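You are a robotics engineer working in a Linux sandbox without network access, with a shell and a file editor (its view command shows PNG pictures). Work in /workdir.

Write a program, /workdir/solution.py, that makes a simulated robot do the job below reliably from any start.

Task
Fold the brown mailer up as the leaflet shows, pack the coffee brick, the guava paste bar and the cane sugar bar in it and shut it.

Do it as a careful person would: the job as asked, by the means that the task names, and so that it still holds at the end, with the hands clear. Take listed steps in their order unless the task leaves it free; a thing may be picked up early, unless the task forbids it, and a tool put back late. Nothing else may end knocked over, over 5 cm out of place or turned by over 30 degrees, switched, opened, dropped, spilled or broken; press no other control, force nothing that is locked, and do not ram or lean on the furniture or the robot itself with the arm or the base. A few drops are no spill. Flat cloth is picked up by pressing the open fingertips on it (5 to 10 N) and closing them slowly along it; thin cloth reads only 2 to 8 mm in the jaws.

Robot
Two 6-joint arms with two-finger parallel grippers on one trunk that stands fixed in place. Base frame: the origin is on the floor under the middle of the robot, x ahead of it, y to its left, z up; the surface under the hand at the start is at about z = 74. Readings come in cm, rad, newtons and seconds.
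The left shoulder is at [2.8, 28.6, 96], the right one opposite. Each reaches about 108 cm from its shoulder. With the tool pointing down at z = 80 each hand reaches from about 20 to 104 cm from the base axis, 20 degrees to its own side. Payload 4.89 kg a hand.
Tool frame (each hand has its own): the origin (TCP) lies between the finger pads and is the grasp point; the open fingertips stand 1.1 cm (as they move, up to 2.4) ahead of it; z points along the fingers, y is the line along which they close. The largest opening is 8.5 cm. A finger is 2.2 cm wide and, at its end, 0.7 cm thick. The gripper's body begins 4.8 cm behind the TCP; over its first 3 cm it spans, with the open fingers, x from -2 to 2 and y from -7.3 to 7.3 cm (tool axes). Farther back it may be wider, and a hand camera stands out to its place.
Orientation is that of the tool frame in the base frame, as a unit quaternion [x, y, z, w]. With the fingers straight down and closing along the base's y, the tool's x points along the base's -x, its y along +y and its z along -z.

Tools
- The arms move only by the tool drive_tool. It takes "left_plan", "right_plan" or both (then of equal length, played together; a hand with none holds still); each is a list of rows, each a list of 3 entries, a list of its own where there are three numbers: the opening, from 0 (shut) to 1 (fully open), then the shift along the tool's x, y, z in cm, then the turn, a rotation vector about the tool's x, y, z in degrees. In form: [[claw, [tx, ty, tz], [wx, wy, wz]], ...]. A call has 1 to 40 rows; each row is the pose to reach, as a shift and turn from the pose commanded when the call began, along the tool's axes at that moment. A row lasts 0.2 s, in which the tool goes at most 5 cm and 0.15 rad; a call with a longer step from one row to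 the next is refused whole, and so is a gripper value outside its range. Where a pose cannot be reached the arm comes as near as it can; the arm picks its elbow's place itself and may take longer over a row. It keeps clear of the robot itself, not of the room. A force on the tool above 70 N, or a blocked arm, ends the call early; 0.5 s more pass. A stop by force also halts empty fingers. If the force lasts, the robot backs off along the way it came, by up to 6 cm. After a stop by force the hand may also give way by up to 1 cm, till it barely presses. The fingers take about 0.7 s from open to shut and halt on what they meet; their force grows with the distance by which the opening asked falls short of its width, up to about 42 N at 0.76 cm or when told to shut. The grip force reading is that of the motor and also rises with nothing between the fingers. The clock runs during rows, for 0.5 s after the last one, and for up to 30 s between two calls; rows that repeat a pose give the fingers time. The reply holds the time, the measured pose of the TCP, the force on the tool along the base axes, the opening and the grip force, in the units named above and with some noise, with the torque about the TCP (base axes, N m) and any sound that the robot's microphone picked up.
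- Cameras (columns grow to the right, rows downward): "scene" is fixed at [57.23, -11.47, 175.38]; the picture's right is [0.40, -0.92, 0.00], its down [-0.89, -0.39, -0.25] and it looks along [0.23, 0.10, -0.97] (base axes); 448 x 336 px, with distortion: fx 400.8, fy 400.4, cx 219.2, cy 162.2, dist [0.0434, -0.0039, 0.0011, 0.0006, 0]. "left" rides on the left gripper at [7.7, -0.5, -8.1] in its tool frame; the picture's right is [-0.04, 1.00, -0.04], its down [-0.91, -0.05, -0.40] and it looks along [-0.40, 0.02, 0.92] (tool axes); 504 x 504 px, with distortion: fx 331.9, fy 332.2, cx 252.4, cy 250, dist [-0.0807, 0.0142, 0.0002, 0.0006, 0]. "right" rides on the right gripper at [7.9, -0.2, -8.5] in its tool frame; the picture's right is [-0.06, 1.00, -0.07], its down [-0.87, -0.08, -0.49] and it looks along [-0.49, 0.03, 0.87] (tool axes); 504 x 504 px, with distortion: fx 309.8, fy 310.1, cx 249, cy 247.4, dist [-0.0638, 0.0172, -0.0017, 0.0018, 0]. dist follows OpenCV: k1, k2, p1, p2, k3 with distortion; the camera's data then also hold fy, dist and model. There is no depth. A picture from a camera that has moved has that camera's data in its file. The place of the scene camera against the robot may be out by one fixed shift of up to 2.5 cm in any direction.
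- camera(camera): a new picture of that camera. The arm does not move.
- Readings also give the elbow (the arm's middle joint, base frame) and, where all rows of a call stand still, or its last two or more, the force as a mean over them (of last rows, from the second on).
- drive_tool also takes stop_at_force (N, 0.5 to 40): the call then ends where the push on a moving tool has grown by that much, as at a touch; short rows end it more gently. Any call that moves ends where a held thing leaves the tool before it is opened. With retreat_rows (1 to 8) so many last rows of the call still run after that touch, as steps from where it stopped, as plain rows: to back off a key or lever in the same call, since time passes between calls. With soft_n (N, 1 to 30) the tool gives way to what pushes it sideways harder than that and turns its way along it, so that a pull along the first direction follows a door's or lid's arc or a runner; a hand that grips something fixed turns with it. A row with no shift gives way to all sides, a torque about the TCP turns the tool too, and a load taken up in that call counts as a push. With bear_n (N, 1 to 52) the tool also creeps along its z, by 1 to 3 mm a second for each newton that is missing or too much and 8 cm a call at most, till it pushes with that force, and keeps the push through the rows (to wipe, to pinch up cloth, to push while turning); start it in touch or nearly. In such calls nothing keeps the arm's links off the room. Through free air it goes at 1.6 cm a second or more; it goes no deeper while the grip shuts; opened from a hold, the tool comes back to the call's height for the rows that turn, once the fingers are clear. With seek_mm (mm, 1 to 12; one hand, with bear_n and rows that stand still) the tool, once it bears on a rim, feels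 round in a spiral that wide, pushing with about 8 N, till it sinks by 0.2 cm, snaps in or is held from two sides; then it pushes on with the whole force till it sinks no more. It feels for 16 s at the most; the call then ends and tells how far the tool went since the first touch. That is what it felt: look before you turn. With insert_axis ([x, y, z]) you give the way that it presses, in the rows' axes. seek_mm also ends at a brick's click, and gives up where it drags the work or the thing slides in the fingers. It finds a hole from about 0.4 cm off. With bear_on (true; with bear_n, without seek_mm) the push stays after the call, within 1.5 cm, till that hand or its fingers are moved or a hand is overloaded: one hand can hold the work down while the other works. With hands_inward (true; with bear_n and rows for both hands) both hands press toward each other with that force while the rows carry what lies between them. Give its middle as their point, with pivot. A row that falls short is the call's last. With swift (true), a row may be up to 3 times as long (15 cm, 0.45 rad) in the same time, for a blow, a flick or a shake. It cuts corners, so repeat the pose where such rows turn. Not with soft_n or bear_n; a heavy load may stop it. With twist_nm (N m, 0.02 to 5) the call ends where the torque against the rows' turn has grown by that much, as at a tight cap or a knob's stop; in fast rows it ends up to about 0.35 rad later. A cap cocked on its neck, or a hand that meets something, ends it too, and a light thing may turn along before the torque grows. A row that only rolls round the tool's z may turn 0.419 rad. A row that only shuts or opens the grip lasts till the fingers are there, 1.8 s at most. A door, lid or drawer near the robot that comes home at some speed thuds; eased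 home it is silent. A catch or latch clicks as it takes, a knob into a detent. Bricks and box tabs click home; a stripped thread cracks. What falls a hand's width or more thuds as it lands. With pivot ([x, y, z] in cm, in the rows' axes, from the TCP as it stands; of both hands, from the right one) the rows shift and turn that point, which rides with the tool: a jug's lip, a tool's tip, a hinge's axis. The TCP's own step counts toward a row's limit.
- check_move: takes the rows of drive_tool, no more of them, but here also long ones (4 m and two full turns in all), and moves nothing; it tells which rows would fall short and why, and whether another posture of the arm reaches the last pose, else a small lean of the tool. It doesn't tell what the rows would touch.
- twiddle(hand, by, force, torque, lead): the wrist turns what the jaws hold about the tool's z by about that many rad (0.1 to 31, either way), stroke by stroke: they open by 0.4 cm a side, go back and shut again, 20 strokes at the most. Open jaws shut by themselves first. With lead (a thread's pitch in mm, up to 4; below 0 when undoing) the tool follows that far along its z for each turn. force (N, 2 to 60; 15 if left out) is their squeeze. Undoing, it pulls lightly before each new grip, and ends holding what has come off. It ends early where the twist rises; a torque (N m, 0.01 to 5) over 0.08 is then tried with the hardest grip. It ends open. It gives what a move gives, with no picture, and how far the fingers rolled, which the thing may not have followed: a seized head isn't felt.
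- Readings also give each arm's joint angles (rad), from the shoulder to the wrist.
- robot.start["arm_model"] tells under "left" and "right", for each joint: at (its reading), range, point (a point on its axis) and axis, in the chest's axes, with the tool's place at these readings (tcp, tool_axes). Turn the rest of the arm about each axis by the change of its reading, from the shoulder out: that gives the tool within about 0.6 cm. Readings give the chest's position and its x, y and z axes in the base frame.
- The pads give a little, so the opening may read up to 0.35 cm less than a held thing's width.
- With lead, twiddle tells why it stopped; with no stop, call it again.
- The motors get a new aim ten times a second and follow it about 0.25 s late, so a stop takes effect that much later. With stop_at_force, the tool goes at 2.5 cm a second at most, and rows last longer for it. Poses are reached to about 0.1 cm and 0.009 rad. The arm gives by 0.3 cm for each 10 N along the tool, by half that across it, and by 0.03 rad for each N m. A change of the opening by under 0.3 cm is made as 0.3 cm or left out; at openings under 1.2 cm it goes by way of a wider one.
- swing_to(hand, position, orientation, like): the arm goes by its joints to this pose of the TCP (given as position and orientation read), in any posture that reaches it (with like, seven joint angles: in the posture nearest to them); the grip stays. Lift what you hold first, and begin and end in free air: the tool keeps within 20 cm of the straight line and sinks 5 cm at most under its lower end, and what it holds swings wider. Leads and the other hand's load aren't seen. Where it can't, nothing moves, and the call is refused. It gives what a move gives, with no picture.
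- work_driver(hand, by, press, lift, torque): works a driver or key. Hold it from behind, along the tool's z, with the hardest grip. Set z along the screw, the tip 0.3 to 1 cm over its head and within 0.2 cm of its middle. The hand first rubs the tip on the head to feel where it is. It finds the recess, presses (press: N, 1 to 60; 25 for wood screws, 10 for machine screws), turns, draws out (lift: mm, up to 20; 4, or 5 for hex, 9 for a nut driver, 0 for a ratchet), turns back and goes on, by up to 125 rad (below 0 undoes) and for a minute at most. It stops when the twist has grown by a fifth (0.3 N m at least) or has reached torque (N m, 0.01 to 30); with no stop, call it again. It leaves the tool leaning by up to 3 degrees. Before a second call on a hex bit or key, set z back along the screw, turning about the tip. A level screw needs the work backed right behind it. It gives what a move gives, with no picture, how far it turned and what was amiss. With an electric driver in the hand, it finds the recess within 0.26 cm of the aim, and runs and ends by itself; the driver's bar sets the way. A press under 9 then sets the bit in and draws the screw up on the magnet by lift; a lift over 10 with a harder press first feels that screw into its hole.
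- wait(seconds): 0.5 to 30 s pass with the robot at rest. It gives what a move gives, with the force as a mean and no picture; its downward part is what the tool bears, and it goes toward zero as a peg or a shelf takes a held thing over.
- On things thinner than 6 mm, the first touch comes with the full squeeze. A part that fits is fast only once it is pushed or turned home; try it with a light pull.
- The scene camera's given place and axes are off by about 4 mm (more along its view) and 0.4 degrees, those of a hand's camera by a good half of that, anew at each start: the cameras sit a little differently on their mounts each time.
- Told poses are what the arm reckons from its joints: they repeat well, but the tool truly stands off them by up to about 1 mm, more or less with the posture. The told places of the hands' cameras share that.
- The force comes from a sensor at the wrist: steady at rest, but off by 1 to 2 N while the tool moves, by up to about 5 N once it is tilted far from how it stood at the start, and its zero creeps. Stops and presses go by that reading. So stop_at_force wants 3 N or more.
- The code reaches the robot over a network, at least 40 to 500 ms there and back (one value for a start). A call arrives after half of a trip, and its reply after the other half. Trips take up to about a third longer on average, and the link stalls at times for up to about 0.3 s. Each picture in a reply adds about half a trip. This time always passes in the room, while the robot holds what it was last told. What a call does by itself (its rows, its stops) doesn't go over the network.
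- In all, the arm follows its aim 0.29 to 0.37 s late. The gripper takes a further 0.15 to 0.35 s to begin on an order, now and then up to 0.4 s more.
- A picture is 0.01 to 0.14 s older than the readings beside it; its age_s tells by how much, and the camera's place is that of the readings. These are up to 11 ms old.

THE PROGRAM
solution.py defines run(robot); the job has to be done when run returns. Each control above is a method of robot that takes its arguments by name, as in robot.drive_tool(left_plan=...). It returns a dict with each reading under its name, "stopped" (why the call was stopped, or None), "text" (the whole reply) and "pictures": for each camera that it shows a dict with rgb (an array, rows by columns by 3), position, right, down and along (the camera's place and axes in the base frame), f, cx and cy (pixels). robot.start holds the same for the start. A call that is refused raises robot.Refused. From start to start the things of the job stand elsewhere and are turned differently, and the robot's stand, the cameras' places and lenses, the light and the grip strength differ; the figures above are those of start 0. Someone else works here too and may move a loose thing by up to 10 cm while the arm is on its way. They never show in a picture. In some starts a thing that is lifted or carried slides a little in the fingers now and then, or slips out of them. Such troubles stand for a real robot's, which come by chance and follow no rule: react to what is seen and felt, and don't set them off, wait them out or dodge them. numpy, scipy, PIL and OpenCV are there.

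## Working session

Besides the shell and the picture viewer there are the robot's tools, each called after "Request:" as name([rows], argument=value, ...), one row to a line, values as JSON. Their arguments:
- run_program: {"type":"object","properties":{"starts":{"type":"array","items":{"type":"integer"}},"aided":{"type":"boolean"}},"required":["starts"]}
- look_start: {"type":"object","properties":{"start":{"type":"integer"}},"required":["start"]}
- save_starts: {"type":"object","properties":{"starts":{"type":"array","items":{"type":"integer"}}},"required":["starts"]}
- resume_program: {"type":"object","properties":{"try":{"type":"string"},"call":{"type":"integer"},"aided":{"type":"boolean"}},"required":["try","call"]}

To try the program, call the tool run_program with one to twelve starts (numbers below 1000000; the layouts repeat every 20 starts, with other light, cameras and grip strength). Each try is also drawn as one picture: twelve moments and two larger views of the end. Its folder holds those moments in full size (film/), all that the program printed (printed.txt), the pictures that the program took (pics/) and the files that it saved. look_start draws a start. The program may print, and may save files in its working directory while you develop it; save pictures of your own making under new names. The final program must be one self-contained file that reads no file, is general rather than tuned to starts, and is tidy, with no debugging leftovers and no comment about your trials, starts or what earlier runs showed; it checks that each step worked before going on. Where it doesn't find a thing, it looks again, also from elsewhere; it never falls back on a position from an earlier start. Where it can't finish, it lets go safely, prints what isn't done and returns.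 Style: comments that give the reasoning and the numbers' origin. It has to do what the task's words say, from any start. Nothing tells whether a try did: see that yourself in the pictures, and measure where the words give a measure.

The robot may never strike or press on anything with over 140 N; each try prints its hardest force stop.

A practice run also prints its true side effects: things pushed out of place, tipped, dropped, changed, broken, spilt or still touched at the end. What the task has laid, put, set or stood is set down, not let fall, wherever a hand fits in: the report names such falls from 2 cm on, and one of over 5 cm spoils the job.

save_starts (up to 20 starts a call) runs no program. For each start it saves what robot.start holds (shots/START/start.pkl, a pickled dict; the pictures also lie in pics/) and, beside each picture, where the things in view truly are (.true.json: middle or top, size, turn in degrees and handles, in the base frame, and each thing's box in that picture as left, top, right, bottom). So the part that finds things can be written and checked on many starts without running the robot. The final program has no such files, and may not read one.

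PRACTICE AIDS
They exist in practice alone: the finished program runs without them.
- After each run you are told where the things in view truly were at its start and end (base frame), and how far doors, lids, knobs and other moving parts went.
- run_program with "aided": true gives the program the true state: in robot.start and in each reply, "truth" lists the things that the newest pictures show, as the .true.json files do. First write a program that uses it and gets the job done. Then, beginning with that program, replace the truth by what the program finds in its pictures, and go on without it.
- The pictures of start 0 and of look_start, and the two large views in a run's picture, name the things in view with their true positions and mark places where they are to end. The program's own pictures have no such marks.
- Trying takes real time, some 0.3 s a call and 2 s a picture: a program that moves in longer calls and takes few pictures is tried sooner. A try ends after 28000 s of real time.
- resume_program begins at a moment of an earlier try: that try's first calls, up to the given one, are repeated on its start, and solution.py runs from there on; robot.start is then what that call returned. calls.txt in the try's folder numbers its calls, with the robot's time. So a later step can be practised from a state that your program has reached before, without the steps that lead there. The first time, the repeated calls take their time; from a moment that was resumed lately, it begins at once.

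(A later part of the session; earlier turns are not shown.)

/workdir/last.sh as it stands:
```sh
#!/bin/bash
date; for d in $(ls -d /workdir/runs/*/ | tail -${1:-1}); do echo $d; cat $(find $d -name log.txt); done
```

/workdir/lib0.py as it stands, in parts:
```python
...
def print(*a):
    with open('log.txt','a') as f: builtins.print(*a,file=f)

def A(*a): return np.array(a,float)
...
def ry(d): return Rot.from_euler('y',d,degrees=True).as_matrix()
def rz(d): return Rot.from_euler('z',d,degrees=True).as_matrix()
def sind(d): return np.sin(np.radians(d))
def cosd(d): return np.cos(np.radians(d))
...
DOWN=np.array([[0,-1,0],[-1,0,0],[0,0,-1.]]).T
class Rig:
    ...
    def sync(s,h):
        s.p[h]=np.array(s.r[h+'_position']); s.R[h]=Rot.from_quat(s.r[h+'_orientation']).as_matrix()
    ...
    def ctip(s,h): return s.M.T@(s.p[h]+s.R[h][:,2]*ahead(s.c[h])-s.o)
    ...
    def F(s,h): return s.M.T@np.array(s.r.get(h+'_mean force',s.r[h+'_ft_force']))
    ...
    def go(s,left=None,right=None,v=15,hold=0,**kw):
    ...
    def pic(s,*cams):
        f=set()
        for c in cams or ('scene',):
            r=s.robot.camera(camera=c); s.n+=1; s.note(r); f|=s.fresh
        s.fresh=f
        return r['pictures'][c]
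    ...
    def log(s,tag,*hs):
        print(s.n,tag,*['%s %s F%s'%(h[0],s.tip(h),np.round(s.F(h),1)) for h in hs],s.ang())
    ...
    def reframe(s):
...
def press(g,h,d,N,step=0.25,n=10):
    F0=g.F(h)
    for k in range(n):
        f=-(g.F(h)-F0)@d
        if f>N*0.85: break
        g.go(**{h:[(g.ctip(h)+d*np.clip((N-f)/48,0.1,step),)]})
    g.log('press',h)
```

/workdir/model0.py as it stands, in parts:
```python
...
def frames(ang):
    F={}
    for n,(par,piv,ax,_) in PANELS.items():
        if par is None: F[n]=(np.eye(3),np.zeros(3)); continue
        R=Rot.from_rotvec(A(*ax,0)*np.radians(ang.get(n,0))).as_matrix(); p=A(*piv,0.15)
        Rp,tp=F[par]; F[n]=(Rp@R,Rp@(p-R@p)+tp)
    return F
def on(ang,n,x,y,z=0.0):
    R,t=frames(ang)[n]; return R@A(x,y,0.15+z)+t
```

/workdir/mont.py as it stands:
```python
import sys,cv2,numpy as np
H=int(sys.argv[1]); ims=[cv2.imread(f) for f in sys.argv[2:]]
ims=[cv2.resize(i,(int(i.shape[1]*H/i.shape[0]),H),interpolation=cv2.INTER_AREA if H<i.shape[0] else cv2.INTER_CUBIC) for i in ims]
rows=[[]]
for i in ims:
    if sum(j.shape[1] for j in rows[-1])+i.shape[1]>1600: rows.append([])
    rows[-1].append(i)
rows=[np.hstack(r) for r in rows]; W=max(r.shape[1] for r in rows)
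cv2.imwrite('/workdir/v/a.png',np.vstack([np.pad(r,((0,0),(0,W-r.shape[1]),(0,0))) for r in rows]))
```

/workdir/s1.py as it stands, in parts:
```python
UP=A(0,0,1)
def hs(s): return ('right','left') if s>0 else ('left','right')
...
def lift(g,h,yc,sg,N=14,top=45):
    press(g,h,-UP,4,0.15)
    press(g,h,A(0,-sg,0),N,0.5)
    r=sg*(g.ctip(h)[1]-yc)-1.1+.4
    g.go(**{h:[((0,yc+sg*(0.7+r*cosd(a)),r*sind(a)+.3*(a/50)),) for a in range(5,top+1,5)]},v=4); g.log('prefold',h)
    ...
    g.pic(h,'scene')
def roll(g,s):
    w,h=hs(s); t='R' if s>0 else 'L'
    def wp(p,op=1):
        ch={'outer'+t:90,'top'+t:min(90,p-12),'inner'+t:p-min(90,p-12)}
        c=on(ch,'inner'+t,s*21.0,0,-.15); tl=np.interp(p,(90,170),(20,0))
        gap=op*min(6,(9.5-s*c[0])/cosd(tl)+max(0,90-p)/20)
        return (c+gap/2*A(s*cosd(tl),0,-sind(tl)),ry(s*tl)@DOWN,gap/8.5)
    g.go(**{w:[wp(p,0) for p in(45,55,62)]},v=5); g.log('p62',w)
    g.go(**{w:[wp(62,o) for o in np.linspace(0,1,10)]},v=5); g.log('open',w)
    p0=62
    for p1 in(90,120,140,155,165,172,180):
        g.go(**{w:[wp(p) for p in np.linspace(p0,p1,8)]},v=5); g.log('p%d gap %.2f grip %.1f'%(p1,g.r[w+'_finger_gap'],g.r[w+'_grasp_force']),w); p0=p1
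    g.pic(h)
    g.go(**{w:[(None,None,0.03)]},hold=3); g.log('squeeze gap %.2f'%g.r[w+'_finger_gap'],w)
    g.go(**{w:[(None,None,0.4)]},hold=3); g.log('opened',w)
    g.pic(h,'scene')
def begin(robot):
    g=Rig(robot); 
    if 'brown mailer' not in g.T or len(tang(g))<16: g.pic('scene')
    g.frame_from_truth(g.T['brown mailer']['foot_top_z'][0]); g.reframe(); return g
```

Request:
resume_program(try="014_start17", call=57, aided=true)

```text
start 17: the program ran to its end; ended at 165 s after 36 calls; force stops 0; side effects: gift box is still touched; gift box right inner is still touched; picture: runs/016_start17/film.png
truly, at the start (base frame, cm): brown mailer middle [58.0, -13.9, 74.6], turned -82.0 degrees; coffee brick middle [76.7, -34.4, 75.5], turned -75.0 degrees; brown mailer inside top [58.4, -13.8, 74.7], turned -82.0 degrees; guava paste bar middle [59.0, 16.0, 75.3], turned 51.0 degrees; cane sugar bar middle [74.2, -43.4, 75.3], turned 9.0 degrees; brown mailer right inner wall middle [60.9, -33.3, 74.6], turned to -0.0 degrees (shut 90.0, open 0.0); brown mailer right wall top middle [60.4, -29.9, 74.6], turned to -0.0 degrees (shut 90.0, open 0.0); brown mailer left inner wall middle [55.1, 5.6, 74.6], turned to -0.0 degrees (shut 90.0, open 0.0); brown mailer left wall top middle [55.7, 2.2, 74.6], turned to -0.0 degrees (shut 90.0, open 0.0); brown mailer right outer wall middle [59.9, -26.3, 74.6], turned to -0.0 degrees (shut 90.0, open 0.0); brown mailer right front ear middle [51.5, -26.2, 74.6], turned to -0.0 degrees (shut 90.0, open 0.0); brown mailer left outer wall middle [56.2, -1.4, 74.6], turned to -0.0 degrees (shut 90.0, open 0.0); brown mailer left back ear middle [64.5, -1.5, 74.6], turned to 0.0 degrees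 (shut 90.0, open 0.0); brown mailer left front ear middle [48.2, -3.9, 74.6], turned to -0.0 degrees (shut 90.0, open 0.0); brown mailer right back ear middle [67.8, -23.8, 74.6], turned to 0.0 degrees (shut 90.0, open 0.0); brown mailer left lid wing middle [72.9, -1.0, 74.6], turned to 0.0 degrees (shut 90.0, open 0.0)
truly, at the end (base frame, cm): brown mailer middle [58.1, -13.4, 74.6], turned -82.0 degrees; coffee brick middle [76.7, -34.4, 75.5], turned -75.0 degrees; brown mailer inside top [58.5, -13.3, 74.7], turned -82.0 degrees; guava paste bar middle [59.0, 16.0, 75.3], turned 51.0 degrees; cane sugar bar middle [74.2, -43.4, 75.3], turned 9.0 degrees; brown mailer right inner wall middle [59.2, -21.2, 78.5], turned to 115.5 degrees (shut 90.0, open 0.0); brown mailer right outer wall middle [59.4, -22.7, 77.8], turned to 89.5 degrees (shut 90.0, open 0.0); brown mailer right wall top middle [59.3, -22.4, 81.3], turned to 47.3 degrees (shut 90.0, open 0.0); brown mailer right front ear middle [54.9, -22.9, 78.3], turned to 89.2 degrees (shut 90.0, open 0.0); brown mailer back wall middle [64.8, -12.5, 77.4], turned to 60.3 degrees (shut 90.0, open 0.0); brown mailer front wall middle [51.6, -14.3, 77.5], turned to 64.1 degrees (shut 90.0, open 0.0); brown mailer left outer wall middle [56.4, -0.9, 74.6], turned to 0.1 degrees (shut 90.0, open 0.0); brown mailer left back ear middle [63.2, -1.3, 77.2], turned to -0.9 degrees (shut 90.0, open 0.0); brown mailer left front ear middle [50.1, -3.1, 77.3], turned to -0.7 degrees (shut 90.0, open 0.0); brown mailer right lid wing middle [70.2, -22.4, 84.6], turned to 0.0 degrees (shut 90.0, open 0.0); brown mailer lid middle [68.8, -11.9, 84.6], turned to 1.0 degrees (shut 90.0, open 0.0)
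truly, parts that move: brown mailer right inner wall turns from 90 (shut) to 0 (open) degrees: -0 at the start, -0 to 132.3 on the way, 115.5 at the end; brown mailer right wall top turns from 90 (shut) to 0 (open) degrees: -0 at the start, -0 to 59.3 on the way, 47.3 at the end; brown mailer left inner wall turns from 90 (shut) to 0 (open) degrees: -0 at the start, -0 to 0.7 on the way, 0.7 at the end; brown mailer left wall top turns from 90 (shut) to 0 (open) degrees: -0 at the start, -0.7 to -0 on the way, -0.7 at the end; brown mailer right outer wall turns from 90 (shut) to 0 (open) degrees: -0 at the start, -0.1 to 91.3 on the way, 89.5 at the end; brown mailer right front ear turns from 90 (shut) to 0 (open) degrees: -0 at the start, -0.8 to 142.1 on the way, 89.2 at the end; brown mailer left outer wall turns from 90 (shut) to 0 (open) degrees: -0 at the start, -0 to 0.1 on the way, 0.1 at the end; brown mailer left back ear turns from 90 (shut) to 0 (open) degrees: 0 at the start, -0.9 to 0 on the way, -0.9 at the end
```

```bash
cd /workdir && ./last.sh
```

```text
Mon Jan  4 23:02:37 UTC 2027
/workdir/runs/016_start17/
7 press r 24.51 -0.01 -0.05 F 0.7 0.8 4.5 front=65.1 back=62.1 lid=1.1 bearR=72.3 topL=-0.7 fearL=-0.7 bearL=-0.9 M[0.  0.  0.2] y-82 t0
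12 press r 24.17 0.02 -0.03 F 9.9 -0.6 4.2 
dx -0.12074605211574152
13 lift12 r 24.06 0.01 1.27 F 10.9 0.8 1.0 topR=5.3 innerR=5.5
14 lift22 r 23.47 0.07 1.98 F 11.9 -0.1 1.7 topR=10.1 innerR=11.2 M[-0.1  0.   0.2] y-82 t0
15 lift31 r 23.10 0.12 2.68 F 20.6 -1.0 7.0 topR=11.3 innerR=16.8
16 lift40 r 22.43 0.14 3.38 F 23.9 -0.0 13.1 topR=2 innerR=34.5 fearR=72.7 M[-0.3  0.   0.2] y-82 t0
17 outer30 r 17.79 0.00 7.77 F 2.5 0.1 -1.7 outerR=24.3 topR=10.5 innerR=42
18 outer60 r 12.65 -0.04 10.41 F 2.2 0.1 -0.1 outerR=52.1 topR=11.7 innerR=45.5
19 outer88 r 7.43 0.01 10.29 F 2.1 -0.1 0.9 front=64 back=60 outerR=78.6 topR=12.3 innerR=48.4 fearR=83.6 bearR=83
22 p62 r 4.99 -0.05 9.36 F 2.1 1.4 0.9 outerR=90.7 innerR=50 fearR=90.7 bearR=90.6
23 open r 7.75 -0.01 8.28 F 1.1 -0.3 0.8 outerR=89.7 innerR=53.6 fearR=89.3 bearR=89.3
24 p90 gap 5.72 grip 0.4 r 6.85 0.00 5.96 F 1.6 -0.2 0.7 outerR=91.3 topR=13.2 innerR=80.2 fearR=92.3 bearR=92
25 p120 gap 4.88 grip 0.3 r 7.11 -0.02 4.00 F 0.9 1.1 0.9 outerR=89.1 topR=12.3 innerR=111.9 fearR=89 bearR=89
26 p140 gap 3.95 grip 1.2 r 7.50 -0.00 3.01 F -2.5 0.2 0.6 topR=9.7 innerR=130.2 M[-0.2  0.1  0.2] y-82 t0
27 p155 gap 3.00 grip 3.5 r 7.92 0.03 2.66 F -5.3 2.2 1.8 outerR=90.3 topR=19 innerR=132.3 fearR=89.7 bearR=89.7
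resume stopped in row 8 (right hand): t
29 p165 gap 2.27 grip 2.1 r 8.35 0.03 2.34 F -1.8 -0.3 2.3 topR=34.6 innerR=126.2 M[0.  0.1 0.2] y-82 t0
30 p172 gap 1.85 grip 5.2 r 8.61 0.01 2.22 F -2.3 -0.3 0.6 topR=42.5 innerR=124.4 M[0.1 0.1 0.2] y-82 t0
31 p180 gap 1.20 grip 4.0 r 8.98 0.00 2.14 F -1.8 -0.3 0.2 topR=53.8 innerR=121.8
33 squeeze gap 0.93 r 9.04 0.02 2.15 F -0.3 0.3 0.3 topR=59.3 innerR=120.3
34 opened r 9.07 -0.05 2.19 F -0.3 0.2 0.5 outerR=89.5 topR=47.3 innerR=115.5
```

```bash
cd /workdir
cat > e1.py <<'EOF'
def run(robot):
    g=begin(robot); g.pic('right'); w='right'
    g.c[w]=0.0; g.log('s',w,'left'); print(g.r['text'])
    for k in range(6):
        g.go(right=[(g.ctip(w)-0.4*UP,)],v=2); g.log('down grip %.1f'%g.r['right_grasp_force'],w)
        if g.F(w)[2]>52: break
    g.sync(w); g.go(right=[(g.ctip(w),None,0)]); 
    t=g.ctip(w)
    g.go(right=[(t,None,0.4)],hold=3); g.log('opened',w)
EOF
cat lib0.py model0.py s1.py e1.py > solution.py
```

```text
(no output)
```

Request:
resume_program(try="016_start17", call=90, aided=true)

```text
start 17: the program ran to its end; ended at 174 s after 10 calls; force stops 0; side effects: gift box is still touched; gift box right inner is still touched; picture: runs/017_start17/film.png
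truly, at the start (base frame, cm): brown mailer middle [58.0, -13.9, 74.6], turned -82.0 degrees; coffee brick middle [76.7, -34.4, 75.5], turned -75.0 degrees; brown mailer inside top [58.4, -13.8, 74.7], turned -82.0 degrees; guava paste bar middle [59.0, 16.0, 75.3], turned 51.0 degrees; cane sugar bar middle [74.2, -43.4, 75.3], turned 9.0 degrees; brown mailer right inner wall middle [60.9, -33.3, 74.6], turned to -0.0 degrees (shut 90.0, open 0.0); brown mailer right wall top middle [60.4, -29.9, 74.6], turned to -0.0 degrees (shut 90.0, open 0.0); brown mailer left inner wall middle [55.1, 5.6, 74.6], turned to -0.0 degrees (shut 90.0, open 0.0); brown mailer left wall top middle [55.7, 2.2, 74.6], turned to -0.0 degrees (shut 90.0, open 0.0); brown mailer right outer wall middle [59.9, -26.3, 74.6], turned to -0.0 degrees (shut 90.0, open 0.0); brown mailer right front ear middle [51.5, -26.2, 74.6], turned to -0.0 degrees (shut 90.0, open 0.0); brown mailer left outer wall middle [56.2, -1.4, 74.6], turned to -0.0 degrees (shut 90.0, open 0.0); brown mailer left back ear middle [64.5, -1.5, 74.6], turned to 0.0 degrees (shut 90.0, open 0.0); brown mailer left front ear middle [48.2, -3.9, 74.6], turned to -0.0 degrees (shut 90.0, open 0.0); brown mailer right back ear middle [67.8, -23.8, 74.6], turned to 0.0 degrees (shut 90.0, open 0.0); brown mailer left lid wing middle [72.9, -1.0, 74.6], turned to 0.0 degrees (shut 90.0, open 0.0)
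truly, at the end (base frame, cm): brown mailer middle [58.1, -13.4, 74.6], turned -82.0 degrees; coffee brick middle [76.7, -34.4, 75.5], turned -75.0 degrees; brown mailer inside top [58.5, -13.3, 74.7], turned -82.0 degrees; guava paste bar middle [59.0, 16.0, 75.3], turned 51.0 degrees; cane sugar bar middle [74.2, -43.4, 75.3], turned 9.0 degrees; brown mailer right outer wall middle [59.4, -22.6, 77.8], turned to 89.9 degrees (shut 90.0, open 0.0); brown mailer right inner wall middle [59.3, -21.7, 78.3], turned to 116.3 degrees (shut 90.0, open 0.0); brown mailer right wall top middle [59.4, -22.3, 81.2], turned to 58.1 degrees (shut 90.0, open 0.0); brown mailer right front ear middle [55.0, -22.9, 78.3], turned to 89.4 degrees (shut 90.0, open 0.0); brown mailer right back ear middle [64.0, -21.6, 78.4], turned to 89.5 degrees (shut 90.0, open 0.0); brown mailer back wall middle [64.8, -12.4, 77.4], turned to 60.3 degrees (shut 90.0, open 0.0); brown mailer front wall middle [51.6, -14.3, 77.5], turned to 64.1 degrees (shut 90.0, open 0.0); brown mailer left outer wall middle [56.4, -0.9, 74.6], turned to 0.1 degrees (shut 90.0, open 0.0); brown mailer left back ear middle [63.2, -1.3, 77.2], turned to -0.9 degrees (shut 90.0, open 0.0); brown mailer left front ear middle [50.1, -3.1, 77.3], turned to -0.7 degrees (shut 90.0, open 0.0); brown mailer lid middle [68.8, -11.9, 84.6], turned to 1.0 degrees (shut 90.0, open 0.0)
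truly, parts that move: brown mailer right inner wall turns from 90 (shut) to 0 (open) degrees: -0 at the start, -0 to 132.3 on the way, 116.3 at the end; brown mailer right wall top turns from 90 (shut) to 0 (open) degrees: -0 at the start, -0 to 62.9 on the way, 58.1 at the end; brown mailer left inner wall turns from 90 (shut) to 0 (open) degrees: -0 at the start, -0 to -0 on the way, -0 at the end; brown mailer left wall top turns from 90 (shut) to 0 (open) degrees: -0 at the start, -0.7 to -0 on the way, -0.7 at the end; brown mailer right outer wall turns from 90 (shut) to 0 (open) degrees: -0 at the start, -0.1 to 91.3 on the way, 89.9 at the end; brown mailer right front ear turns from 90 (shut) to 0 (open) degrees: -0 at the start, -0 to 92.3 on the way, 89.4 at the end; brown mailer left outer wall turns from 90 (shut) to 0 (open) degrees: -0 at the start, -0 to 0.1 on the way, 0.1 at the end; brown mailer left back ear turns from 90 (shut) to 0 (open) degrees: 0 at the start, -0.9 to 0 on the way, -0.9 at the end
```

```bash
cd /workdir && ./last.sh
```

```text
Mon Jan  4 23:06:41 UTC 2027
/workdir/runs/017_start17/
2 s r 8.95 -0.07 2.17 F -0.3 0.3 0.3 l -2.93 0.17 0.57 F 0.2 -1.0 3.6 front=64.1 back=60.3 outerR=90.3 topR=59.4 innerR=120.2 fearR=89.9 bearR=89.9 fearL=-0.7 bearL=-0.9 M[0.  0.  0.2] y-82 t0
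t: 162.5
left_position: [57.78, -9.88, 77.12]
left_orientation: [0.651, 0.747, -0.088, 0.102]
left_ft_force: [-0.9, -0.3, 3.7]
left_mean force: [-0.94, -0.33, 3.56]
left_wrist_torque: [-0.01, -0.1, 0.06]
left_finger_gap: 4.25
left_grasp_force: 0.4
left_joint angles: [0.532, 0.766, 0.0, 1.595, 2.532, 1.36, -0.883]
left_elbow: [31.1, 26.4, 126.62]
right_position: [59.28, -22.26, 78.99]
right_orientation: [-0.07, 0.998, -0.002, -0.002]
right_ft_force: [0.2, 0.5, 0.3]
right_mean force: [0.24, 0.33, 0.26]
right_wrist_torque: [-0.01, 0.01, -0.04]
right_finger_gap: 0.93
right_grasp_force: 15.5
right_joint angles: [0.119, 0.497, 0.0, 1.951, 2.445, 1.574, -0.021]
right_elbow: [26.01, -38.9, 133.4]
right joints allow a turn about the tool's z of: [2.967, -2.967]
chest position: [-0.0, 0.01, 96.0]
chest axes: [[1.0, 0.0, 0.0001], [0.0, 1.0, 0.0], [-0.0001, 0.0, 1.0]]
3 down grip 14.6 r 8.95 -0.07 2.16 F -0.7 1.4 6.7 
4 down grip 15.1 r 8.95 -0.07 2.15 F -0.2 -1.3 16.3 topR=60.4 innerR=119.2
5 down grip 15.3 r 8.96 -0.01 1.88 F 0.2 -4.1 20.3 topR=61.1 innerR=118.6
6 down grip 15.5 r 8.95 0.03 1.51 F 2.2 -2.1 21.1 
7 down grip 15.8 r 8.95 0.05 1.17 F 1.9 -0.2 21.8 topR=61.9 innerR=117.8
8 down grip 15.5 r 8.94 0.05 0.75 F 2.0 0.2 21.4 
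10 opened r 8.93 -0.12 -0.03 F 0.6 0.4 4.8 lid=1 topR=58.1 innerR=116.3
```

```bash
cd /workdir
cat > e1.py <<'EOF'
def run(robot):
    g=begin(robot); g.pic('right'); w='right'; s=1
    press(g,'left',-UP,20,1.0)
    def wp(x,z,gap,tl): return (A(s*x,0,z)+gap/2*A(s*cosd(tl),0,-sind(tl)),ry(s*tl)@DOWN,gap/8.5)
    g.go(right=[wp(8.3,2.2,1.5,0)],hold=2); g.log('o',w)
    g.go(right=[wp(8.2,2.2,1.5+7*a,-15*a) for a in np.linspace(0,1,25)],v=3); g.log('open',w)
    for z in (1.8,1.5,1.2,0.9,0.6,0.3,0.0):
        g.go(right=[wp(8.35,z,8.5,-15)],v=2); g.log('down grip %.1f'%g.r['right_grasp_force'],w)
        if g.F(w)[2]>45: break
    g.pic('right')
EOF
cat lib0.py model0.py s1.py e1.py > solution.py
```

```text
(no output)
```

Request:
resume_program(try="016_start17", call=90, aided=true)

```text
start 17: the program ran to its end; ended at 184 s after 17 calls; force stops 0; side effects: gift box is still touched; gift box right inner is still touched; gift box right roll is still touched; picture: runs/018_start17/film.png
truly, at the start (base frame, cm): brown mailer middle [58.0, -13.9, 74.6], turned -82.0 degrees; coffee brick middle [76.7, -34.4, 75.5], turned -75.0 degrees; brown mailer inside top [58.4, -13.8, 74.7], turned -82.0 degrees; guava paste bar middle [59.0, 16.0, 75.3], turned 51.0 degrees; cane sugar bar middle [74.2, -43.4, 75.3], turned 9.0 degrees; brown mailer right inner wall middle [60.9, -33.3, 74.6], turned to -0.0 degrees (shut 90.0, open 0.0); brown mailer right wall top middle [60.4, -29.9, 74.6], turned to -0.0 degrees (shut 90.0, open 0.0); brown mailer left inner wall middle [55.1, 5.6, 74.6], turned to -0.0 degrees (shut 90.0, open 0.0); brown mailer left wall top middle [55.7, 2.2, 74.6], turned to -0.0 degrees (shut 90.0, open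 0.0); brown mailer right outer wall middle [59.9, -26.3, 74.6], turned to -0.0 degrees (shut 90.0, open 0.0); brown mailer right front ear middle [51.5, -26.2, 74.6], turned to -0.0 degrees (shut 90.0, open 0.0); brown mailer left outer wall middle [56.2, -1.4, 74.6], turned to -0.0 degrees (shut 90.0, open 0.0); brown mailer left back ear middle [64.5, -1.5, 74.6], turned to 0.0 degrees (shut 90.0, open 0.0); brown mailer left front ear middle [48.2, -3.9, 74.6], turned to -0.0 degrees (shut 90.0, open 0.0); brown mailer right back ear middle [67.8, -23.8, 74.6], turned to 0.0 degrees (shut 90.0, open 0.0); brown mailer left lid wing middle [72.9, -1.0, 74.6], turned to 0.0 degrees (shut 90.0, open 0.0)
truly, at the end (base frame, cm): brown mailer middle [58.1, -13.4, 74.6], turned -82.0 degrees; coffee brick middle [76.7, -34.4, 75.5], turned -75.0 degrees; brown mailer inside top [58.5, -13.3, 74.7], turned -82.0 degrees; guava paste bar middle [59.0, 16.0, 75.3], turned 51.0 degrees; cane sugar bar middle [74.2, -43.4, 75.3], turned 9.0 degrees; brown mailer right outer wall middle [59.4, -22.6, 77.8], turned to 90.3 degrees (shut 90.0, open 0.0); brown mailer right inner wall middle [59.3, -21.8, 78.2], turned to 116.0 degrees (shut 90.0, open 0.0); brown mailer right wall top middle [59.4, -22.3, 81.2], turned to 60.3 degrees (shut 90.0, open 0.0); brown mailer right front ear middle [55.0, -22.9, 78.3], turned to 89.9 degrees (shut 90.0, open 0.0); brown mailer right back ear middle [64.0, -21.6, 78.4], turned to 90.0 degrees (shut 90.0, open 0.0); brown mailer back wall middle [64.8, -12.4, 77.4], turned to 60.3 degrees (shut 90.0, open 0.0); brown mailer front wall middle [51.6, -14.3, 77.5], turned to 64.1 degrees (shut 90.0, open 0.0); brown mailer left outer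 wall middle [56.4, -0.9, 74.6], turned to 0.1 degrees (shut 90.0, open 0.0); brown mailer left back ear middle [63.2, -1.3, 77.2], turned to -0.9 degrees (shut 90.0, open 0.0); brown mailer left front ear middle [50.1, -3.1, 77.3], turned to -0.7 degrees (shut 90.0, open 0.0); brown mailer right lid wing middle [70.2, -22.4, 84.6], turned to 0.0 degrees (shut 90.0, open 0.0)
truly, parts that move: brown mailer right inner wall turns from 90 (shut) to 0 (open) degrees: -0 at the start, -0 to 121.1 on the way, 116 at the end; brown mailer right wall top turns from 90 (shut) to 0 (open) degrees: -0 at the start, -0 to 60.3 on the way, 60.3 at the end; brown mailer left inner wall turns from 90 (shut) to 0 (open) degrees: -0 at the start, -0 to -0 on the way, -0 at the end; brown mailer left wall top turns from 90 (shut) to 0 (open) degrees: -0 at the start, -0 to -0 on the way, -0 at the end; brown mailer right outer wall turns from 90 (shut) to 0 (open) degrees: -0 at the start, -0 to 90.4 on the way, 90.3 at the end; brown mailer right front ear turns from 90 (shut) to 0 (open) degrees: -0 at the start, -0 to 90 on the way, 89.9 at the end; brown mailer left outer wall turns from 90 (shut) to 0 (open) degrees: -0 at the start, -0 to 0.1 on the way, 0.1 at the end; brown mailer left back ear turns from 90 (shut) to 0 (open) degrees: 0 at the start, -0.9 to 0 on the way, -0.9 at the end
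```

```bash
cd /workdir && ./last.sh; python3 mont.py 504 $(ls $(ls -d runs/*/|tail -1)pics/*right.png)
```

```text
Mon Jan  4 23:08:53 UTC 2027
/workdir/runs/018_start17/
7 press l -2.90 0.22 0.50 F -4.0 -2.9 22.2 front=64.1 back=60.3 outerR=90.3 topR=59.7 innerR=119.8 fearR=89.9 bearR=89.9 fearL=-0.7 bearL=-0.9 M[0.  0.  0.2] y-82 t0
8 o r 9.04 -0.09 2.27 F -1.1 -0.2 0.0 topR=57.2 innerR=118.4
9 open r 12.24 -0.09 3.36 F -2.1 0.4 -0.2 topR=52.2 innerR=121.1
10 down grip 0.0 r 12.40 -0.05 3.04 F -1.8 0.2 2.5 topR=54.6
11 down grip 0.1 r 12.44 -0.11 2.64 F -1.8 0.3 1.9 topR=55.7
12 down grip 0.1 r 12.39 -0.11 2.42 F -1.2 0.4 1.7 innerR=120.1
13 down grip 0.0 r 12.39 -0.05 2.07 F -1.2 0.2 1.5 
14 down grip 0.0 r 12.36 -0.10 1.84 F -1.2 -0.1 1.7 
15 down grip 0.2 r 12.39 -0.11 1.63 F -0.6 -0.3 3.8 topR=56.8
16 down grip 0.1 r 12.33 -0.10 1.55 F 0.7 -1.4 11.7 topR=60.3 innerR=116
```

View /workdir/v/a.png

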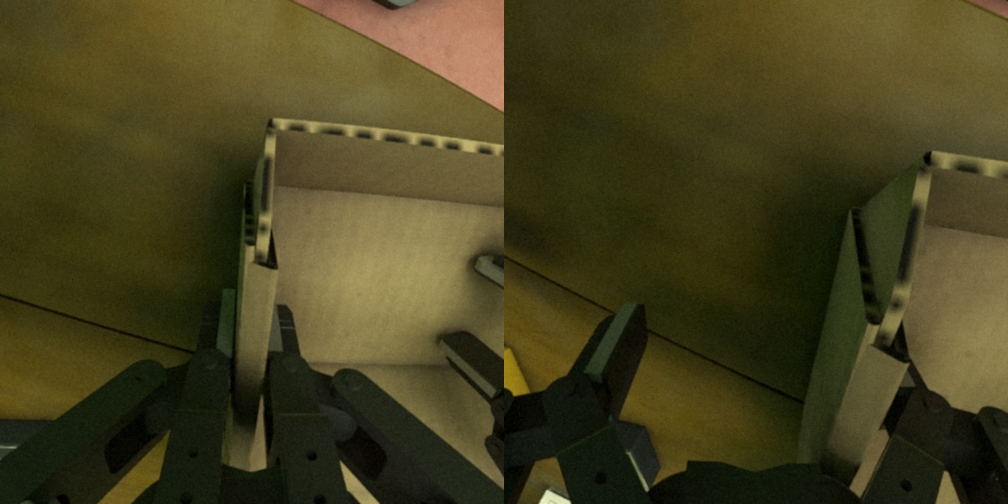

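```bash
cd /workdir && cat > e1.py <<'EOF'
def run(robot):
    g=begin(robot); g.pic('right'); w='right'; s=1
    def wp(x,z,gap,tl): return (A(s*x,0,z)+gap/2*A(s*cosd(tl),0,-sind(tl)),ry(s*tl)@DOWN,gap/8.5)
    g.go(right=[wp(8.35,2.2,8.5,-7)],v=3); g.log('open',w)
    for z in (1.9,1.6,1.3,1.0,0.7,0.4,0.1):
        g.go(right=[wp(8.45,z,8.5,-7)],v=2); g.log('down grip %.1f'%g.r['right_grasp_force'],w)
        if g.F(w)[2]>40: break
    g.pic('right')
    g.go(right=[wp(7.5,2.2,8.5,-7),wp(6.5,3,8.5,-7)],v=3); g.log('off',w)
EOF
cat lib0.py model0.py s1.py e1.py > solution.py
```

```text
(no output)
```

Request:
resume_program(try="018_start17", call=99, aided=true)

```text
start 17: the program ran to its end; ended at 188 s after 12 calls; force stops 0; side effects: gift box is still touched; gift box right inner is still touched; picture: runs/019_start17/film.png
truly, at the start (base frame, cm): brown mailer middle [58.0, -13.9, 74.6], turned -82.0 degrees; coffee brick middle [76.7, -34.4, 75.5], turned -75.0 degrees; brown mailer inside top [58.4, -13.8, 74.7], turned -82.0 degrees; guava paste bar middle [59.0, 16.0, 75.3], turned 51.0 degrees; cane sugar bar middle [74.2, -43.4, 75.3], turned 9.0 degrees; brown mailer right inner wall middle [60.9, -33.3, 74.6], turned to -0.0 degrees (shut 90.0, open 0.0); brown mailer right wall top middle [60.4, -29.9, 74.6], turned to -0.0 degrees (shut 90.0, open 0.0); brown mailer left inner wall middle [55.1, 5.6, 74.6], turned to -0.0 degrees (shut 90.0, open 0.0); brown mailer left wall top middle [55.7, 2.2, 74.6], turned to -0.0 degrees (shut 90.0, open 0.0); brown mailer right outer wall middle [59.9, -26.3, 74.6], turned to -0.0 degrees (shut 90.0, open 0.0); brown mailer right front ear middle [51.5, -26.2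, 74.6], turned to -0.0 degrees (shut 90.0, open 0.0); brown mailer left outer wall middle [56.2, -1.4, 74.6], turned to -0.0 degrees (shut 90.0, open 0.0); brown mailer left back ear middle [64.5, -1.5, 74.6], turned to 0.0 degrees (shut 90.0, open 0.0); brown mailer left front ear middle [48.2, -3.9, 74.6], turned to -0.0 degrees (shut 90.0, open 0.0); brown mailer right back ear middle [67.8, -23.8, 74.6], turned to 0.0 degrees (shut 90.0, open 0.0); brown mailer left lid wing middle [72.9, -1.0, 74.6], turned to 0.0 degrees (shut 90.0, open 0.0)
truly, at the end (base frame, cm): brown mailer middle [58.1, -13.4, 74.6], turned -82.0 degrees; coffee brick middle [76.7, -34.4, 75.5], turned -75.0 degrees; brown mailer inside top [58.5, -13.3, 74.7], turned -82.0 degrees; guava paste bar middle [59.0, 16.0, 75.3], turned 51.0 degrees; cane sugar bar middle [74.2, -43.4, 75.3], turned 9.0 degrees; brown mailer right outer wall middle [59.4, -22.7, 77.8], turned to 87.8 degrees (shut 90.0, open 0.0); brown mailer right wall top middle [59.4, -22.6, 81.3], turned to 49.6 degrees (shut 90.0, open 0.0); brown mailer right inner wall middle [59.2, -20.7, 78.8], turned to 100.9 degrees (shut 90.0, open 0.0); brown mailer right front ear middle [55.0, -23.0, 78.3], turned to 88.4 degrees (shut 90.0, open 0.0); brown mailer right back ear middle [64.1, -21.7, 78.4], turned to 88.3 degrees (shut 90.0, open 0.0); brown mailer back wall middle [64.8, -12.5, 77.4], turned to 60.5 degrees (shut 90.0, open 0.0); brown mailer front wall middle [51.7, -14.3, 77.5], turned to 64.2 degrees (shut 90.0, open 0.0); brown mailer left outer wall middle [56.4, -0.9, 74.6], turned to 0.1 degrees (shut 90.0, open 0.0); brown mailer left back ear middle [63.2, -1.3, 77.2], turned to -0.8 degrees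 (shut 90.0, open 0.0); brown mailer left front ear middle [50.1, -3.1, 77.3], turned to -0.7 degrees (shut 90.0, open 0.0); brown mailer right lid wing middle [70.2, -22.4, 84.6], turned to 0.0 degrees (shut 90.0, open 0.0)
truly, parts that move: brown mailer right inner wall turns from 90 (shut) to 0 (open) degrees: -0 at the start, -0 to 121.2 on the way, 100.9 at the end; brown mailer right wall top turns from 90 (shut) to 0 (open) degrees: -0 at the start, -0 to 66.9 on the way, 49.6 at the end; brown mailer left inner wall turns from 90 (shut) to 0 (open) degrees: -0 at the start, -0 to -0 on the way, -0 at the end; brown mailer left wall top turns from 90 (shut) to 0 (open) degrees: -0 at the start, -0 to -0 on the way, -0 at the end; brown mailer right outer wall turns from 90 (shut) to 0 (open) degrees: -0 at the start, -0 to 90.4 on the way, 87.8 at the end; brown mailer right front ear turns from 90 (shut) to 0 (open) degrees: -0 at the start, -0 to 89.9 on the way, 88.4 at the end; brown mailer left outer wall turns from 90 (shut) to 0 (open) degrees: -0 at the start, -0 to 0.1 on the way, 0.1 at the end; brown mailer left back ear turns from 90 (shut) to 0 (open) degrees: 0 at the start, -0.9 to 0 on the way, -0.8 at the end
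```

```bash
cd /workdir && ./last.sh
```

```text
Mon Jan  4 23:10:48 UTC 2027
/workdir/runs/019_start17/
3 open r 12.50 0.01 2.74 F -2.1 -0.5 1.0 front=64.1 back=60.3 outerR=90.4 topR=54.6 innerR=121.2 fearR=89.9 bearR=89.9 fearL=-0.7 bearL=-0.9 M[0.  0.  0.2] y-82 t0
4 down grip 0.1 r 12.63 0.02 2.46 F -1.9 -0.1 1.9 topR=56.8
5 down grip 0.0 r 12.68 0.02 2.17 F -1.2 0.7 1.6 topR=58 innerR=120.2
6 down grip 0.1 r 12.63 -0.01 1.97 F -1.1 0.1 4.9 topR=58.6 innerR=119.3
7 down grip 0.1 r 12.62 0.01 1.89 F -2.3 -1.4 11.2 topR=63 innerR=114.9
8 down grip 0.2 r 12.50 0.02 1.67 F -5.2 -0.9 11.1 outerR=89.8 topR=65.2 innerR=113.4 fearR=89.3 bearR=89.3
9 down grip 1.3 r 12.46 0.02 1.47 F -6.8 -0.6 15.2 topR=66.2
10 down grip 1.4 r 12.38 0.03 1.32 F -9.0 -1.9 18.0 
12 off r 10.70 -0.00 3.50 F 0.6 -0.1 0.4 outerR=87.9 topR=49.6 innerR=100.9 fearR=88.4 bearR=88.3
```

```bash
cd /workdir
python3 - <<'EOF'
s=open('s1.py').read()
a=s.index("def roll"); b=s.index("def begin")
s=s[:a]+'''def touch(ang,panel,x,y,R,claw=0,off=0):
    n=-frames(ang)[panel][0][:,2]
    c=on(ang,panel,x,y,-.15)+n*(off+0.4+0.7*abs(n@R[:,0])+0.3*abs(n@R[:,1]))
    return (c+0.4*R[:,2],R,claw)
def roll(g,s):
    w,h=hs(s); t='R' if s>0 else 'L'
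    def ch(p):
        tp=np.interp(p,(140,180),(12,59)); return {'outer'+t:89,'top'+t:tp,'inner'+t:p-tp}
    RW=lambda tl:ry(s*tl)@rz(90*s)@DOWN
    RH=lambda tl:ry(-s*tl)@rz(-90*s)@DOWN
    g.go(**{w:[touch(ch(p),'inner'+t,s*np.interp(p,(55,100),(20.3,19.3)),0,RW(25)) for p in range(55,121,5)]},v=5); g.log('p120',w)
    g.go(**{h:[((-3*s,0,2),),((0,0,6),RH(28),0.3),touch(ch(120),'inner'+t,s*22.0,0,RH(28),.3,1.0)]},v=8); g.log('above',w,h)
    g.go(**{h:[touch(ch(p),'inner'+t,s*22.0,0,RH(28),.3) for p in(120,126)]},v=3); g.log('take',w,h)
    g.go(**{w:[((8.5*s,0,9.5),),((12*s,0,9),RW(35)),((12*s,0,5),),touch(ch(120),'outer'+t,s*14.5,0,RW(35))]},v=8); g.log('backing',w,h)
    p0=126
    for p1 in(140,155,165,172,178):
        g.go(**{h:[touch(ch(p),'inner'+t,s*21.8,0,RH(np.interp(p,(126,170),(28,20))),.3) for p in np.linspace(p0,p1,5)]},v=4); g.log('p%d'%p1,w,h); p0=p1
    press(g,h,-UP,20,0.5); g.pic(w,'scene')
def upright(g,s):
    w,h=hs(s); R=ry(s*50)@DOWN
    for n,sg in(('front',-1),('back',1)):
        wp=lambda a:touch({n:a},n,s*8,sg*10.3,R)
        p=wp(50)[0]
        g.go(**{w:[((14*s,0,5),R),((14*s,p[1],p[2]),),wp(50)]},v=12)
        g.go(**{w:[wp(a) for a in range(55,81,5)]},v=4); g.log(n+'80',w,h)
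        g.go(**{w:[wp(a) for a in(85,88,91)]},v=4); g.log(n+'90',w,h)
        g.go(**{w:[wp(70),wp(55),((14*s,p[1],p[2]),)]},v=10); g.log('rel',h)
def ridge(g,s):
    w,h=hs(s); R=ry(s*25)@DOWN
    g.go(**{w:[((14*s,0,6),),((12*s,0,9.5),R),((8.4*s,0,8.2),),((8.4*s,0,7.6),)]},v=10)
    for k in range(8):
        g.go(**{w:[(g.ctip(w)-0.25*UP,)]}); g.log('ridge',w,h)
        if g.F(w)[2]>35: break
    g.go(**{w:[((9*s,0,9.5),),((14*s,0,11),)]},v=5); g.log('off',h)
    g.go(**{h:[(g.ctip(h)+UP*1,),((3*s,0,2),)]},v=5); g.log('off',h); g.pic(w,'scene')
'''+s[b:]
open('s1.py','w').write(s)
EOF
cat > e1.py <<'EOF'
def run(robot):
    g=begin(robot); g.pic('right','scene')
    roll(g,1); upright(g,1); ridge(g,1)
EOF
cat lib0.py model0.py s1.py e1.py > solution.py
```

```text
(no output)
```

Request:
resume_program(try="016_start17", call=78, aided=true)

```text
start 17: the program ran to its end; ended at 197 s after 41 calls; force stops 0; side effects: the hand isn't clear of gift box; gift box hangs over the edge; picture: runs/020_start17/film.png
truly, at the start (base frame, cm): brown mailer middle [58.0, -13.9, 74.6], turned -82.0 degrees; coffee brick middle [76.7, -34.4, 75.5], turned -75.0 degrees; brown mailer inside top [58.4, -13.8, 74.7], turned -82.0 degrees; guava paste bar middle [59.0, 16.0, 75.3], turned 51.0 degrees; cane sugar bar middle [74.2, -43.4, 75.3], turned 9.0 degrees; brown mailer right inner wall middle [60.9, -33.3, 74.6], turned to -0.0 degrees (shut 90.0, open 0.0); brown mailer right wall top middle [60.4, -29.9, 74.6], turned to -0.0 degrees (shut 90.0, open 0.0); brown mailer left inner wall middle [55.1, 5.6, 74.6], turned to -0.0 degrees (shut 90.0, open 0.0); brown mailer left wall top middle [55.7, 2.2, 74.6], turned to -0.0 degrees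 (shut 90.0, open 0.0); brown mailer right outer wall middle [59.9, -26.3, 74.6], turned to -0.0 degrees (shut 90.0, open 0.0); brown mailer right front ear middle [51.5, -26.2, 74.6], turned to -0.0 degrees (shut 90.0, open 0.0); brown mailer left outer wall middle [56.2, -1.4, 74.6], turned to -0.0 degrees (shut 90.0, open 0.0); brown mailer left back ear middle [64.5, -1.5, 74.6], turned to 0.0 degrees (shut 90.0, open 0.0); brown mailer left front ear middle [48.2, -3.9, 74.6], turned to -0.0 degrees (shut 90.0, open 0.0); brown mailer right back ear middle [67.8, -23.8, 74.6], turned to 0.0 degrees (shut 90.0, open 0.0); brown mailer left lid wing middle [72.9, -1.0, 74.6], turned to 0.0 degrees (shut 90.0, open 0.0)
truly, at the end (base frame, cm): brown mailer middle [53.3, -9.9, 74.6], turned -50.0 degrees; coffee brick middle [76.7, -34.4, 75.5], turned -75.0 degrees; brown mailer inside top [53.6, -9.6, 74.7], turned -50.0 degrees; guava paste bar middle [59.0, 17.4, 75.3], turned 46.0 degrees; cane sugar bar middle [74.2, -43.4, 75.3], turned 9.0 degrees; brown mailer right front ear middle [56.4, -20.7, 78.1], turned to 56.4 degrees (shut 90.0, open 0.0); brown mailer right back ear middle [64.2, -14.2, 78.2], turned to 56.1 degrees (shut 90.0, open 0.0); brown mailer right outer wall middle [61.3, -19.5, 75.2], turned to 11.0 degrees (shut 90.0, open 0.0); brown mailer right wall top middle [63.6, -22.2, 75.9], turned to -0.0 degrees (shut 90.0, open 0.0); brown mailer back wall middle [58.8, -5.3, 77.1], turned to 52.0 degrees (shut 90.0, open 0.0); brown mailer front wall middle [48.4, -13.9, 77.5], turned to 67.9 degrees (shut 90.0, open 0.0); brown mailer right inner wall middle [64.8, -23.7, 78.7], turned to 48.7 degrees (shut 90.0, open 0.0); brown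 mailer right lid wing middle [69.5, -10.2, 83.6], turned to 0.0 degrees (shut 90.0, open 0.0); brown mailer lid middle [62.7, -2.0, 83.6], turned to -0.3 degrees (shut 90.0, open 0.0); brown mailer left back ear middle [51.6, 3.3, 77.0], turned to -0.8 degrees (shut 90.0, open 0.0); brown mailer left front ear middle [41.3, -5.3, 77.4], turned to -0.7 degrees (shut 90.0, open 0.0)
truly, parts that move: brown mailer right inner wall turns from 90 (shut) to 0 (open) degrees: -0 at the start, -0 to 118 on the way, 48.7 at the end; brown mailer right wall top turns from 90 (shut) to 0 (open) degrees: -0 at the start, -2.5 to 12.4 on the way, -0 at the end; brown mailer left inner wall turns from 90 (shut) to 0 (open) degrees: -0 at the start, -0 to -0 on the way, -0 at the end; brown mailer left wall top turns from 90 (shut) to 0 (open) degrees: -0 at the start, -0.7 to -0 on the way, -0.7 at the end; brown mailer right outer wall turns from 90 (shut) to 0 (open) degrees: -0 at the start, -0.1 to 89.8 on the way, 11 at the end; brown mailer right front ear turns from 90 (shut) to 0 (open) degrees: -0 at the start, -0 to 98.7 on the way, 56.4 at the end; brown mailer left outer wall turns from 90 (shut) to 0 (open) degrees: -0 at the start, -0.4 to 0.1 on the way, -0.4 at the end; brown mailer left back ear turns from 90 (shut) to 0 (open) degrees: 0 at the start, -0.9 to 0 on the way, -0.8 at the end
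```

```bash
cd /workdir && ./last.sh
```

```text
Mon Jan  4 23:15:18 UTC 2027
/workdir/runs/020_start17/
4 p120 r 6.17 -0.03 6.58 F 1.6 1.0 1.9 front=64 back=60 outerR=83.3 topR=12.4 innerR=108.8 fearR=86 bearR=85.7 fearL=-0.7 bearL=-0.9 M[0.  0.  0.2] y-82 t0
5 above r 6.18 -0.03 6.47 F 1.1 0.2 -0.2 l 4.05 -0.13 4.58 F -0.5 -0.2 1.8 lid=1 outerR=81.3 topR=10.3 innerR=111.8 fearR=85 bearR=84.5 M[0.2 0.1 0.2] y-82 t0
6 take r 6.17 -0.03 6.50 F 1.1 0.2 -0.3 l 4.68 -0.04 3.64 F -4.1 -0.6 8.7 outerR=89.8 topR=5.7 innerR=118 fearR=98.7 bearR=89.4 M[1.3 0.2 0.2] y-82 t0
7 backing r 10.45 0.05 4.93 F 4.0 0.7 3.0 l 4.78 -0.13 3.18 F 0.6 -0.4 0.0 front=64.9 back=65.6 tuck=20 outerR=17.2 topR=7.2 innerR=113.8 fearR=72.6 bearR=54.2 M[-3.2  0.1  0.5] y-82 t2
8 p140 r 10.43 0.05 4.94 F 3.4 0.5 2.5 l 5.49 -0.09 2.41 F -0.4 -0.5 -0.1 
9 p155 r 10.43 0.05 4.93 F 3.5 0.7 2.4 l 6.20 -0.15 1.44 F -0.4 -0.7 -0.2 fearR=66.9
10 p165 r 10.42 0.06 4.93 F 3.5 0.4 2.7 l 6.70 -0.10 0.85 F -0.7 -1.1 0.2 fearR=62.2
11 p172 r 10.42 0.06 4.92 F 3.6 0.4 2.3 l 7.18 -0.08 0.69 F -3.0 -1.1 1.9 fearR=56.2
12 p178 r 10.45 0.06 5.04 F 4.8 1.1 4.2 l 7.44 -0.06 0.68 F -8.5 -2.4 7.5 fearR=55 M[-3.   0.1  0.2] y-82 t0
17 press l 7.48 0.02 0.62 F -12.3 -2.7 26.6 M[-2.9  0.1  0.2] y-82 t0
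21 front80 r 7.69 -7.33 4.63 F 1.7 0.3 -1.7 l 7.65 0.02 0.56 F -6.3 -2.2 25.1 outerR=1.4 topR=1 innerR=65.3 bearR=55.9 M[-2.8  0.2  0.3] y-82 t1
22 front90 r 7.75 -6.35 5.00 F 4.0 -1.3 -2.4 l 7.66 0.02 0.57 F -6.6 -2.0 24.8 front=69.8 outerR=0 fearR=53.1 M[-2.8  0.2  0.2] y-82 t0
23 rel l 7.68 0.02 0.57 F -6.4 -2.2 25.3 
25 back80 r 7.69 7.64 5.18 F -0.1 8.4 10.0 l 7.74 0.02 0.58 F -3.6 -2.0 23.1 front=68 back=50.9 lid=-0.4 tuck=19.2 topR=-0.4 innerR=80.4 fearR=56.3 M[-1.4 -4.3  0.2] y-49 t0
26 back90 r 7.50 6.60 5.27 F -1.3 7.3 6.2 l 7.77 0.01 0.57 F -2.9 -2.0 23.0 innerR=87.3 M[-1.4 -4.3  0.2] y-50 t0
27 rel l 7.77 0.20 0.59 F -3.1 0.9 22.4 back=51.5 topR=-2.5 innerR=26.2 M[-1.5 -3.8  0.2] y-51 t0
29 ridge r 8.69 0.14 7.97 F 12.9 -0.3 14.6 l 7.78 0.26 0.58 F -6.6 2.0 20.5 topR=-0.1 innerR=48.4
30 ridge r 8.74 0.15 7.77 F 13.8 0.7 16.2 l 7.77 0.26 0.57 F -7.3 1.2 20.7 
31 ridge r 8.80 0.18 7.53 F 14.3 -0.6 16.6 l 7.77 0.26 0.57 F -7.1 2.1 20.0 
32 ridge r 8.85 0.16 7.36 F 15.4 0.5 17.9 l 7.76 0.25 0.56 F -7.7 1.8 20.2 
33 ridge r 8.81 0.20 7.21 F 17.1 0.2 20.4 l 7.76 0.26 0.57 F -8.3 1.7 19.9 M[-1.6 -3.8  0.2] y-51 t0
34 ridge r 8.87 0.19 6.94 F 19.0 0.7 18.7 l 7.76 0.25 0.57 F -9.1 1.9 19.4 
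35 ridge r 8.92 0.25 6.57 F 19.2 -0.2 16.5 l 7.74 0.22 0.57 F -10.1 2.3 20.1 
36 ridge r 8.95 0.21 6.29 F 19.2 0.4 17.2 l 7.74 0.22 0.58 F -10.1 2.0 20.1 
37 off l 7.74 0.22 0.58 F -3.9 0.5 22.5 
resume stopped in row 4 (left hand): th
39 off l 2.98 -0.01 1.97 F 0.2 -0.8 0.1 outerR=11 M[-3.7 -4.2  0.2] y-50 t0
```

```bash
cd /workdir
python3 - <<'EOF'
s=open('s1.py').read()
a=s.index("def roll"); b=s.index("def upright")
s=s[:a]+'''def crimp(g,s):
    w,h=hs(s); t='R' if s>0 else 'L'
    RW=lambda tl:ry(s*tl)@rz(90*s)@DOWN
    wp=lambda o,tp,i,tl:touch({'outer'+t:o,'top'+t:tp,'inner'+t:i},'inner'+t,s*17.5,0,RW(tl))
    g.go(**{w:[wp(70,3,30,0),wp(88,5,35,0)]},v=5); g.log('at',w)
    for tp in(12,25,40,55,70):
        g.go(**{w:[wp(91,tp,45,0)]},v=2); g.log('c%d'%tp,w)
    for k in range(6):
        g.go(**{w:[(g.ctip(w)-0.25*UP,RW(-2*k))]}); g.log('ridge',w)
        if g.F(w)[2]>30: break
    g.go(**{w:[(g.ctip(w)+UP*1,RW(0)),((12*s,0,8),RW(10)),((17*s,0,6),),((22*s,0,8),ry(45*s)@DOWN,1)]},v=8); g.log('rel',w,h); g.reframe()
def roll(g,s):
    w,h=hs(s); t='R' if s>0 else 'L'
    def wo(x,z,gap,tl): return (A(s*x,0,z)-gap/2*A(s*cosd(tl),0,-sind(tl)),ry(s*tl)@DOWN,gap/8.5)
    g.go(**{w:[wo(19,3,8.5,45),wo(14.5,1.8,8.5,45)]},v=10); g.log('pre',w)
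    g.go(**{w:[wo(9.33+3.6*cosd(a)+.15*sind(a),.15+3.6*sind(a)-.15*cosd(a),8.5,45) for a in range(35,91,5)]},v=5); g.log('up',w)
    def wp(p):
        tp=np.interp(p,(90,160,180),(50,85,75))
        c=on({'outer'+t:90,'top'+t:tp,'inner'+t:p-tp},'inner'+t,s*21.0,0,-.15); tl=np.interp(p,(60,100,170),(42,25,0))
        gap=(9.5-s*c[0])/cosd(tl)
        return (c+gap/2*A(s*cosd(tl),0,-sind(tl)),ry(s*tl)@DOWN,gap/8.5)
    g.go(**{w:[wo(9.48,3.75+a,8.5-2*a,45) for a in np.linspace(0,1,6)]},v=5); g.log('close',w)
    p0=70
    for p1 in(100,140,155,165,172,180):
        g.go(**{w:[wp(p) for p in np.linspace(p0,p1,8)]},v=5); g.log('p%d gap %.2f grip %.1f'%(p1,g.r[w+'_finger_gap'],g.r[w+'_grasp_force']),w); p0=p1
    g.go(**{w:[(None,None,0.07)]},hold=3); g.log('squeeze gap %.2f'%g.r[w+'_finger_gap'],w)
    g.go(**{w:[(None,None,0.14)]},hold=3); g.log('eased gap %.2f'%g.r[w+'_finger_gap'],w)
    g.go(**{w:[(None,None,0.4)]},hold=3); g.log('opened',w)
    g.pic(w)
'''+s[b:]
open('s1.py','w').write(s)
EOF
cat > e1.py <<'EOF'
def run(robot):
    g=begin(robot); g.pic('right','scene')
    crimp(g,1); roll(g,1)
EOF
cat lib0.py model0.py s1.py e1.py > solution.py
```

```text
(no output)
```

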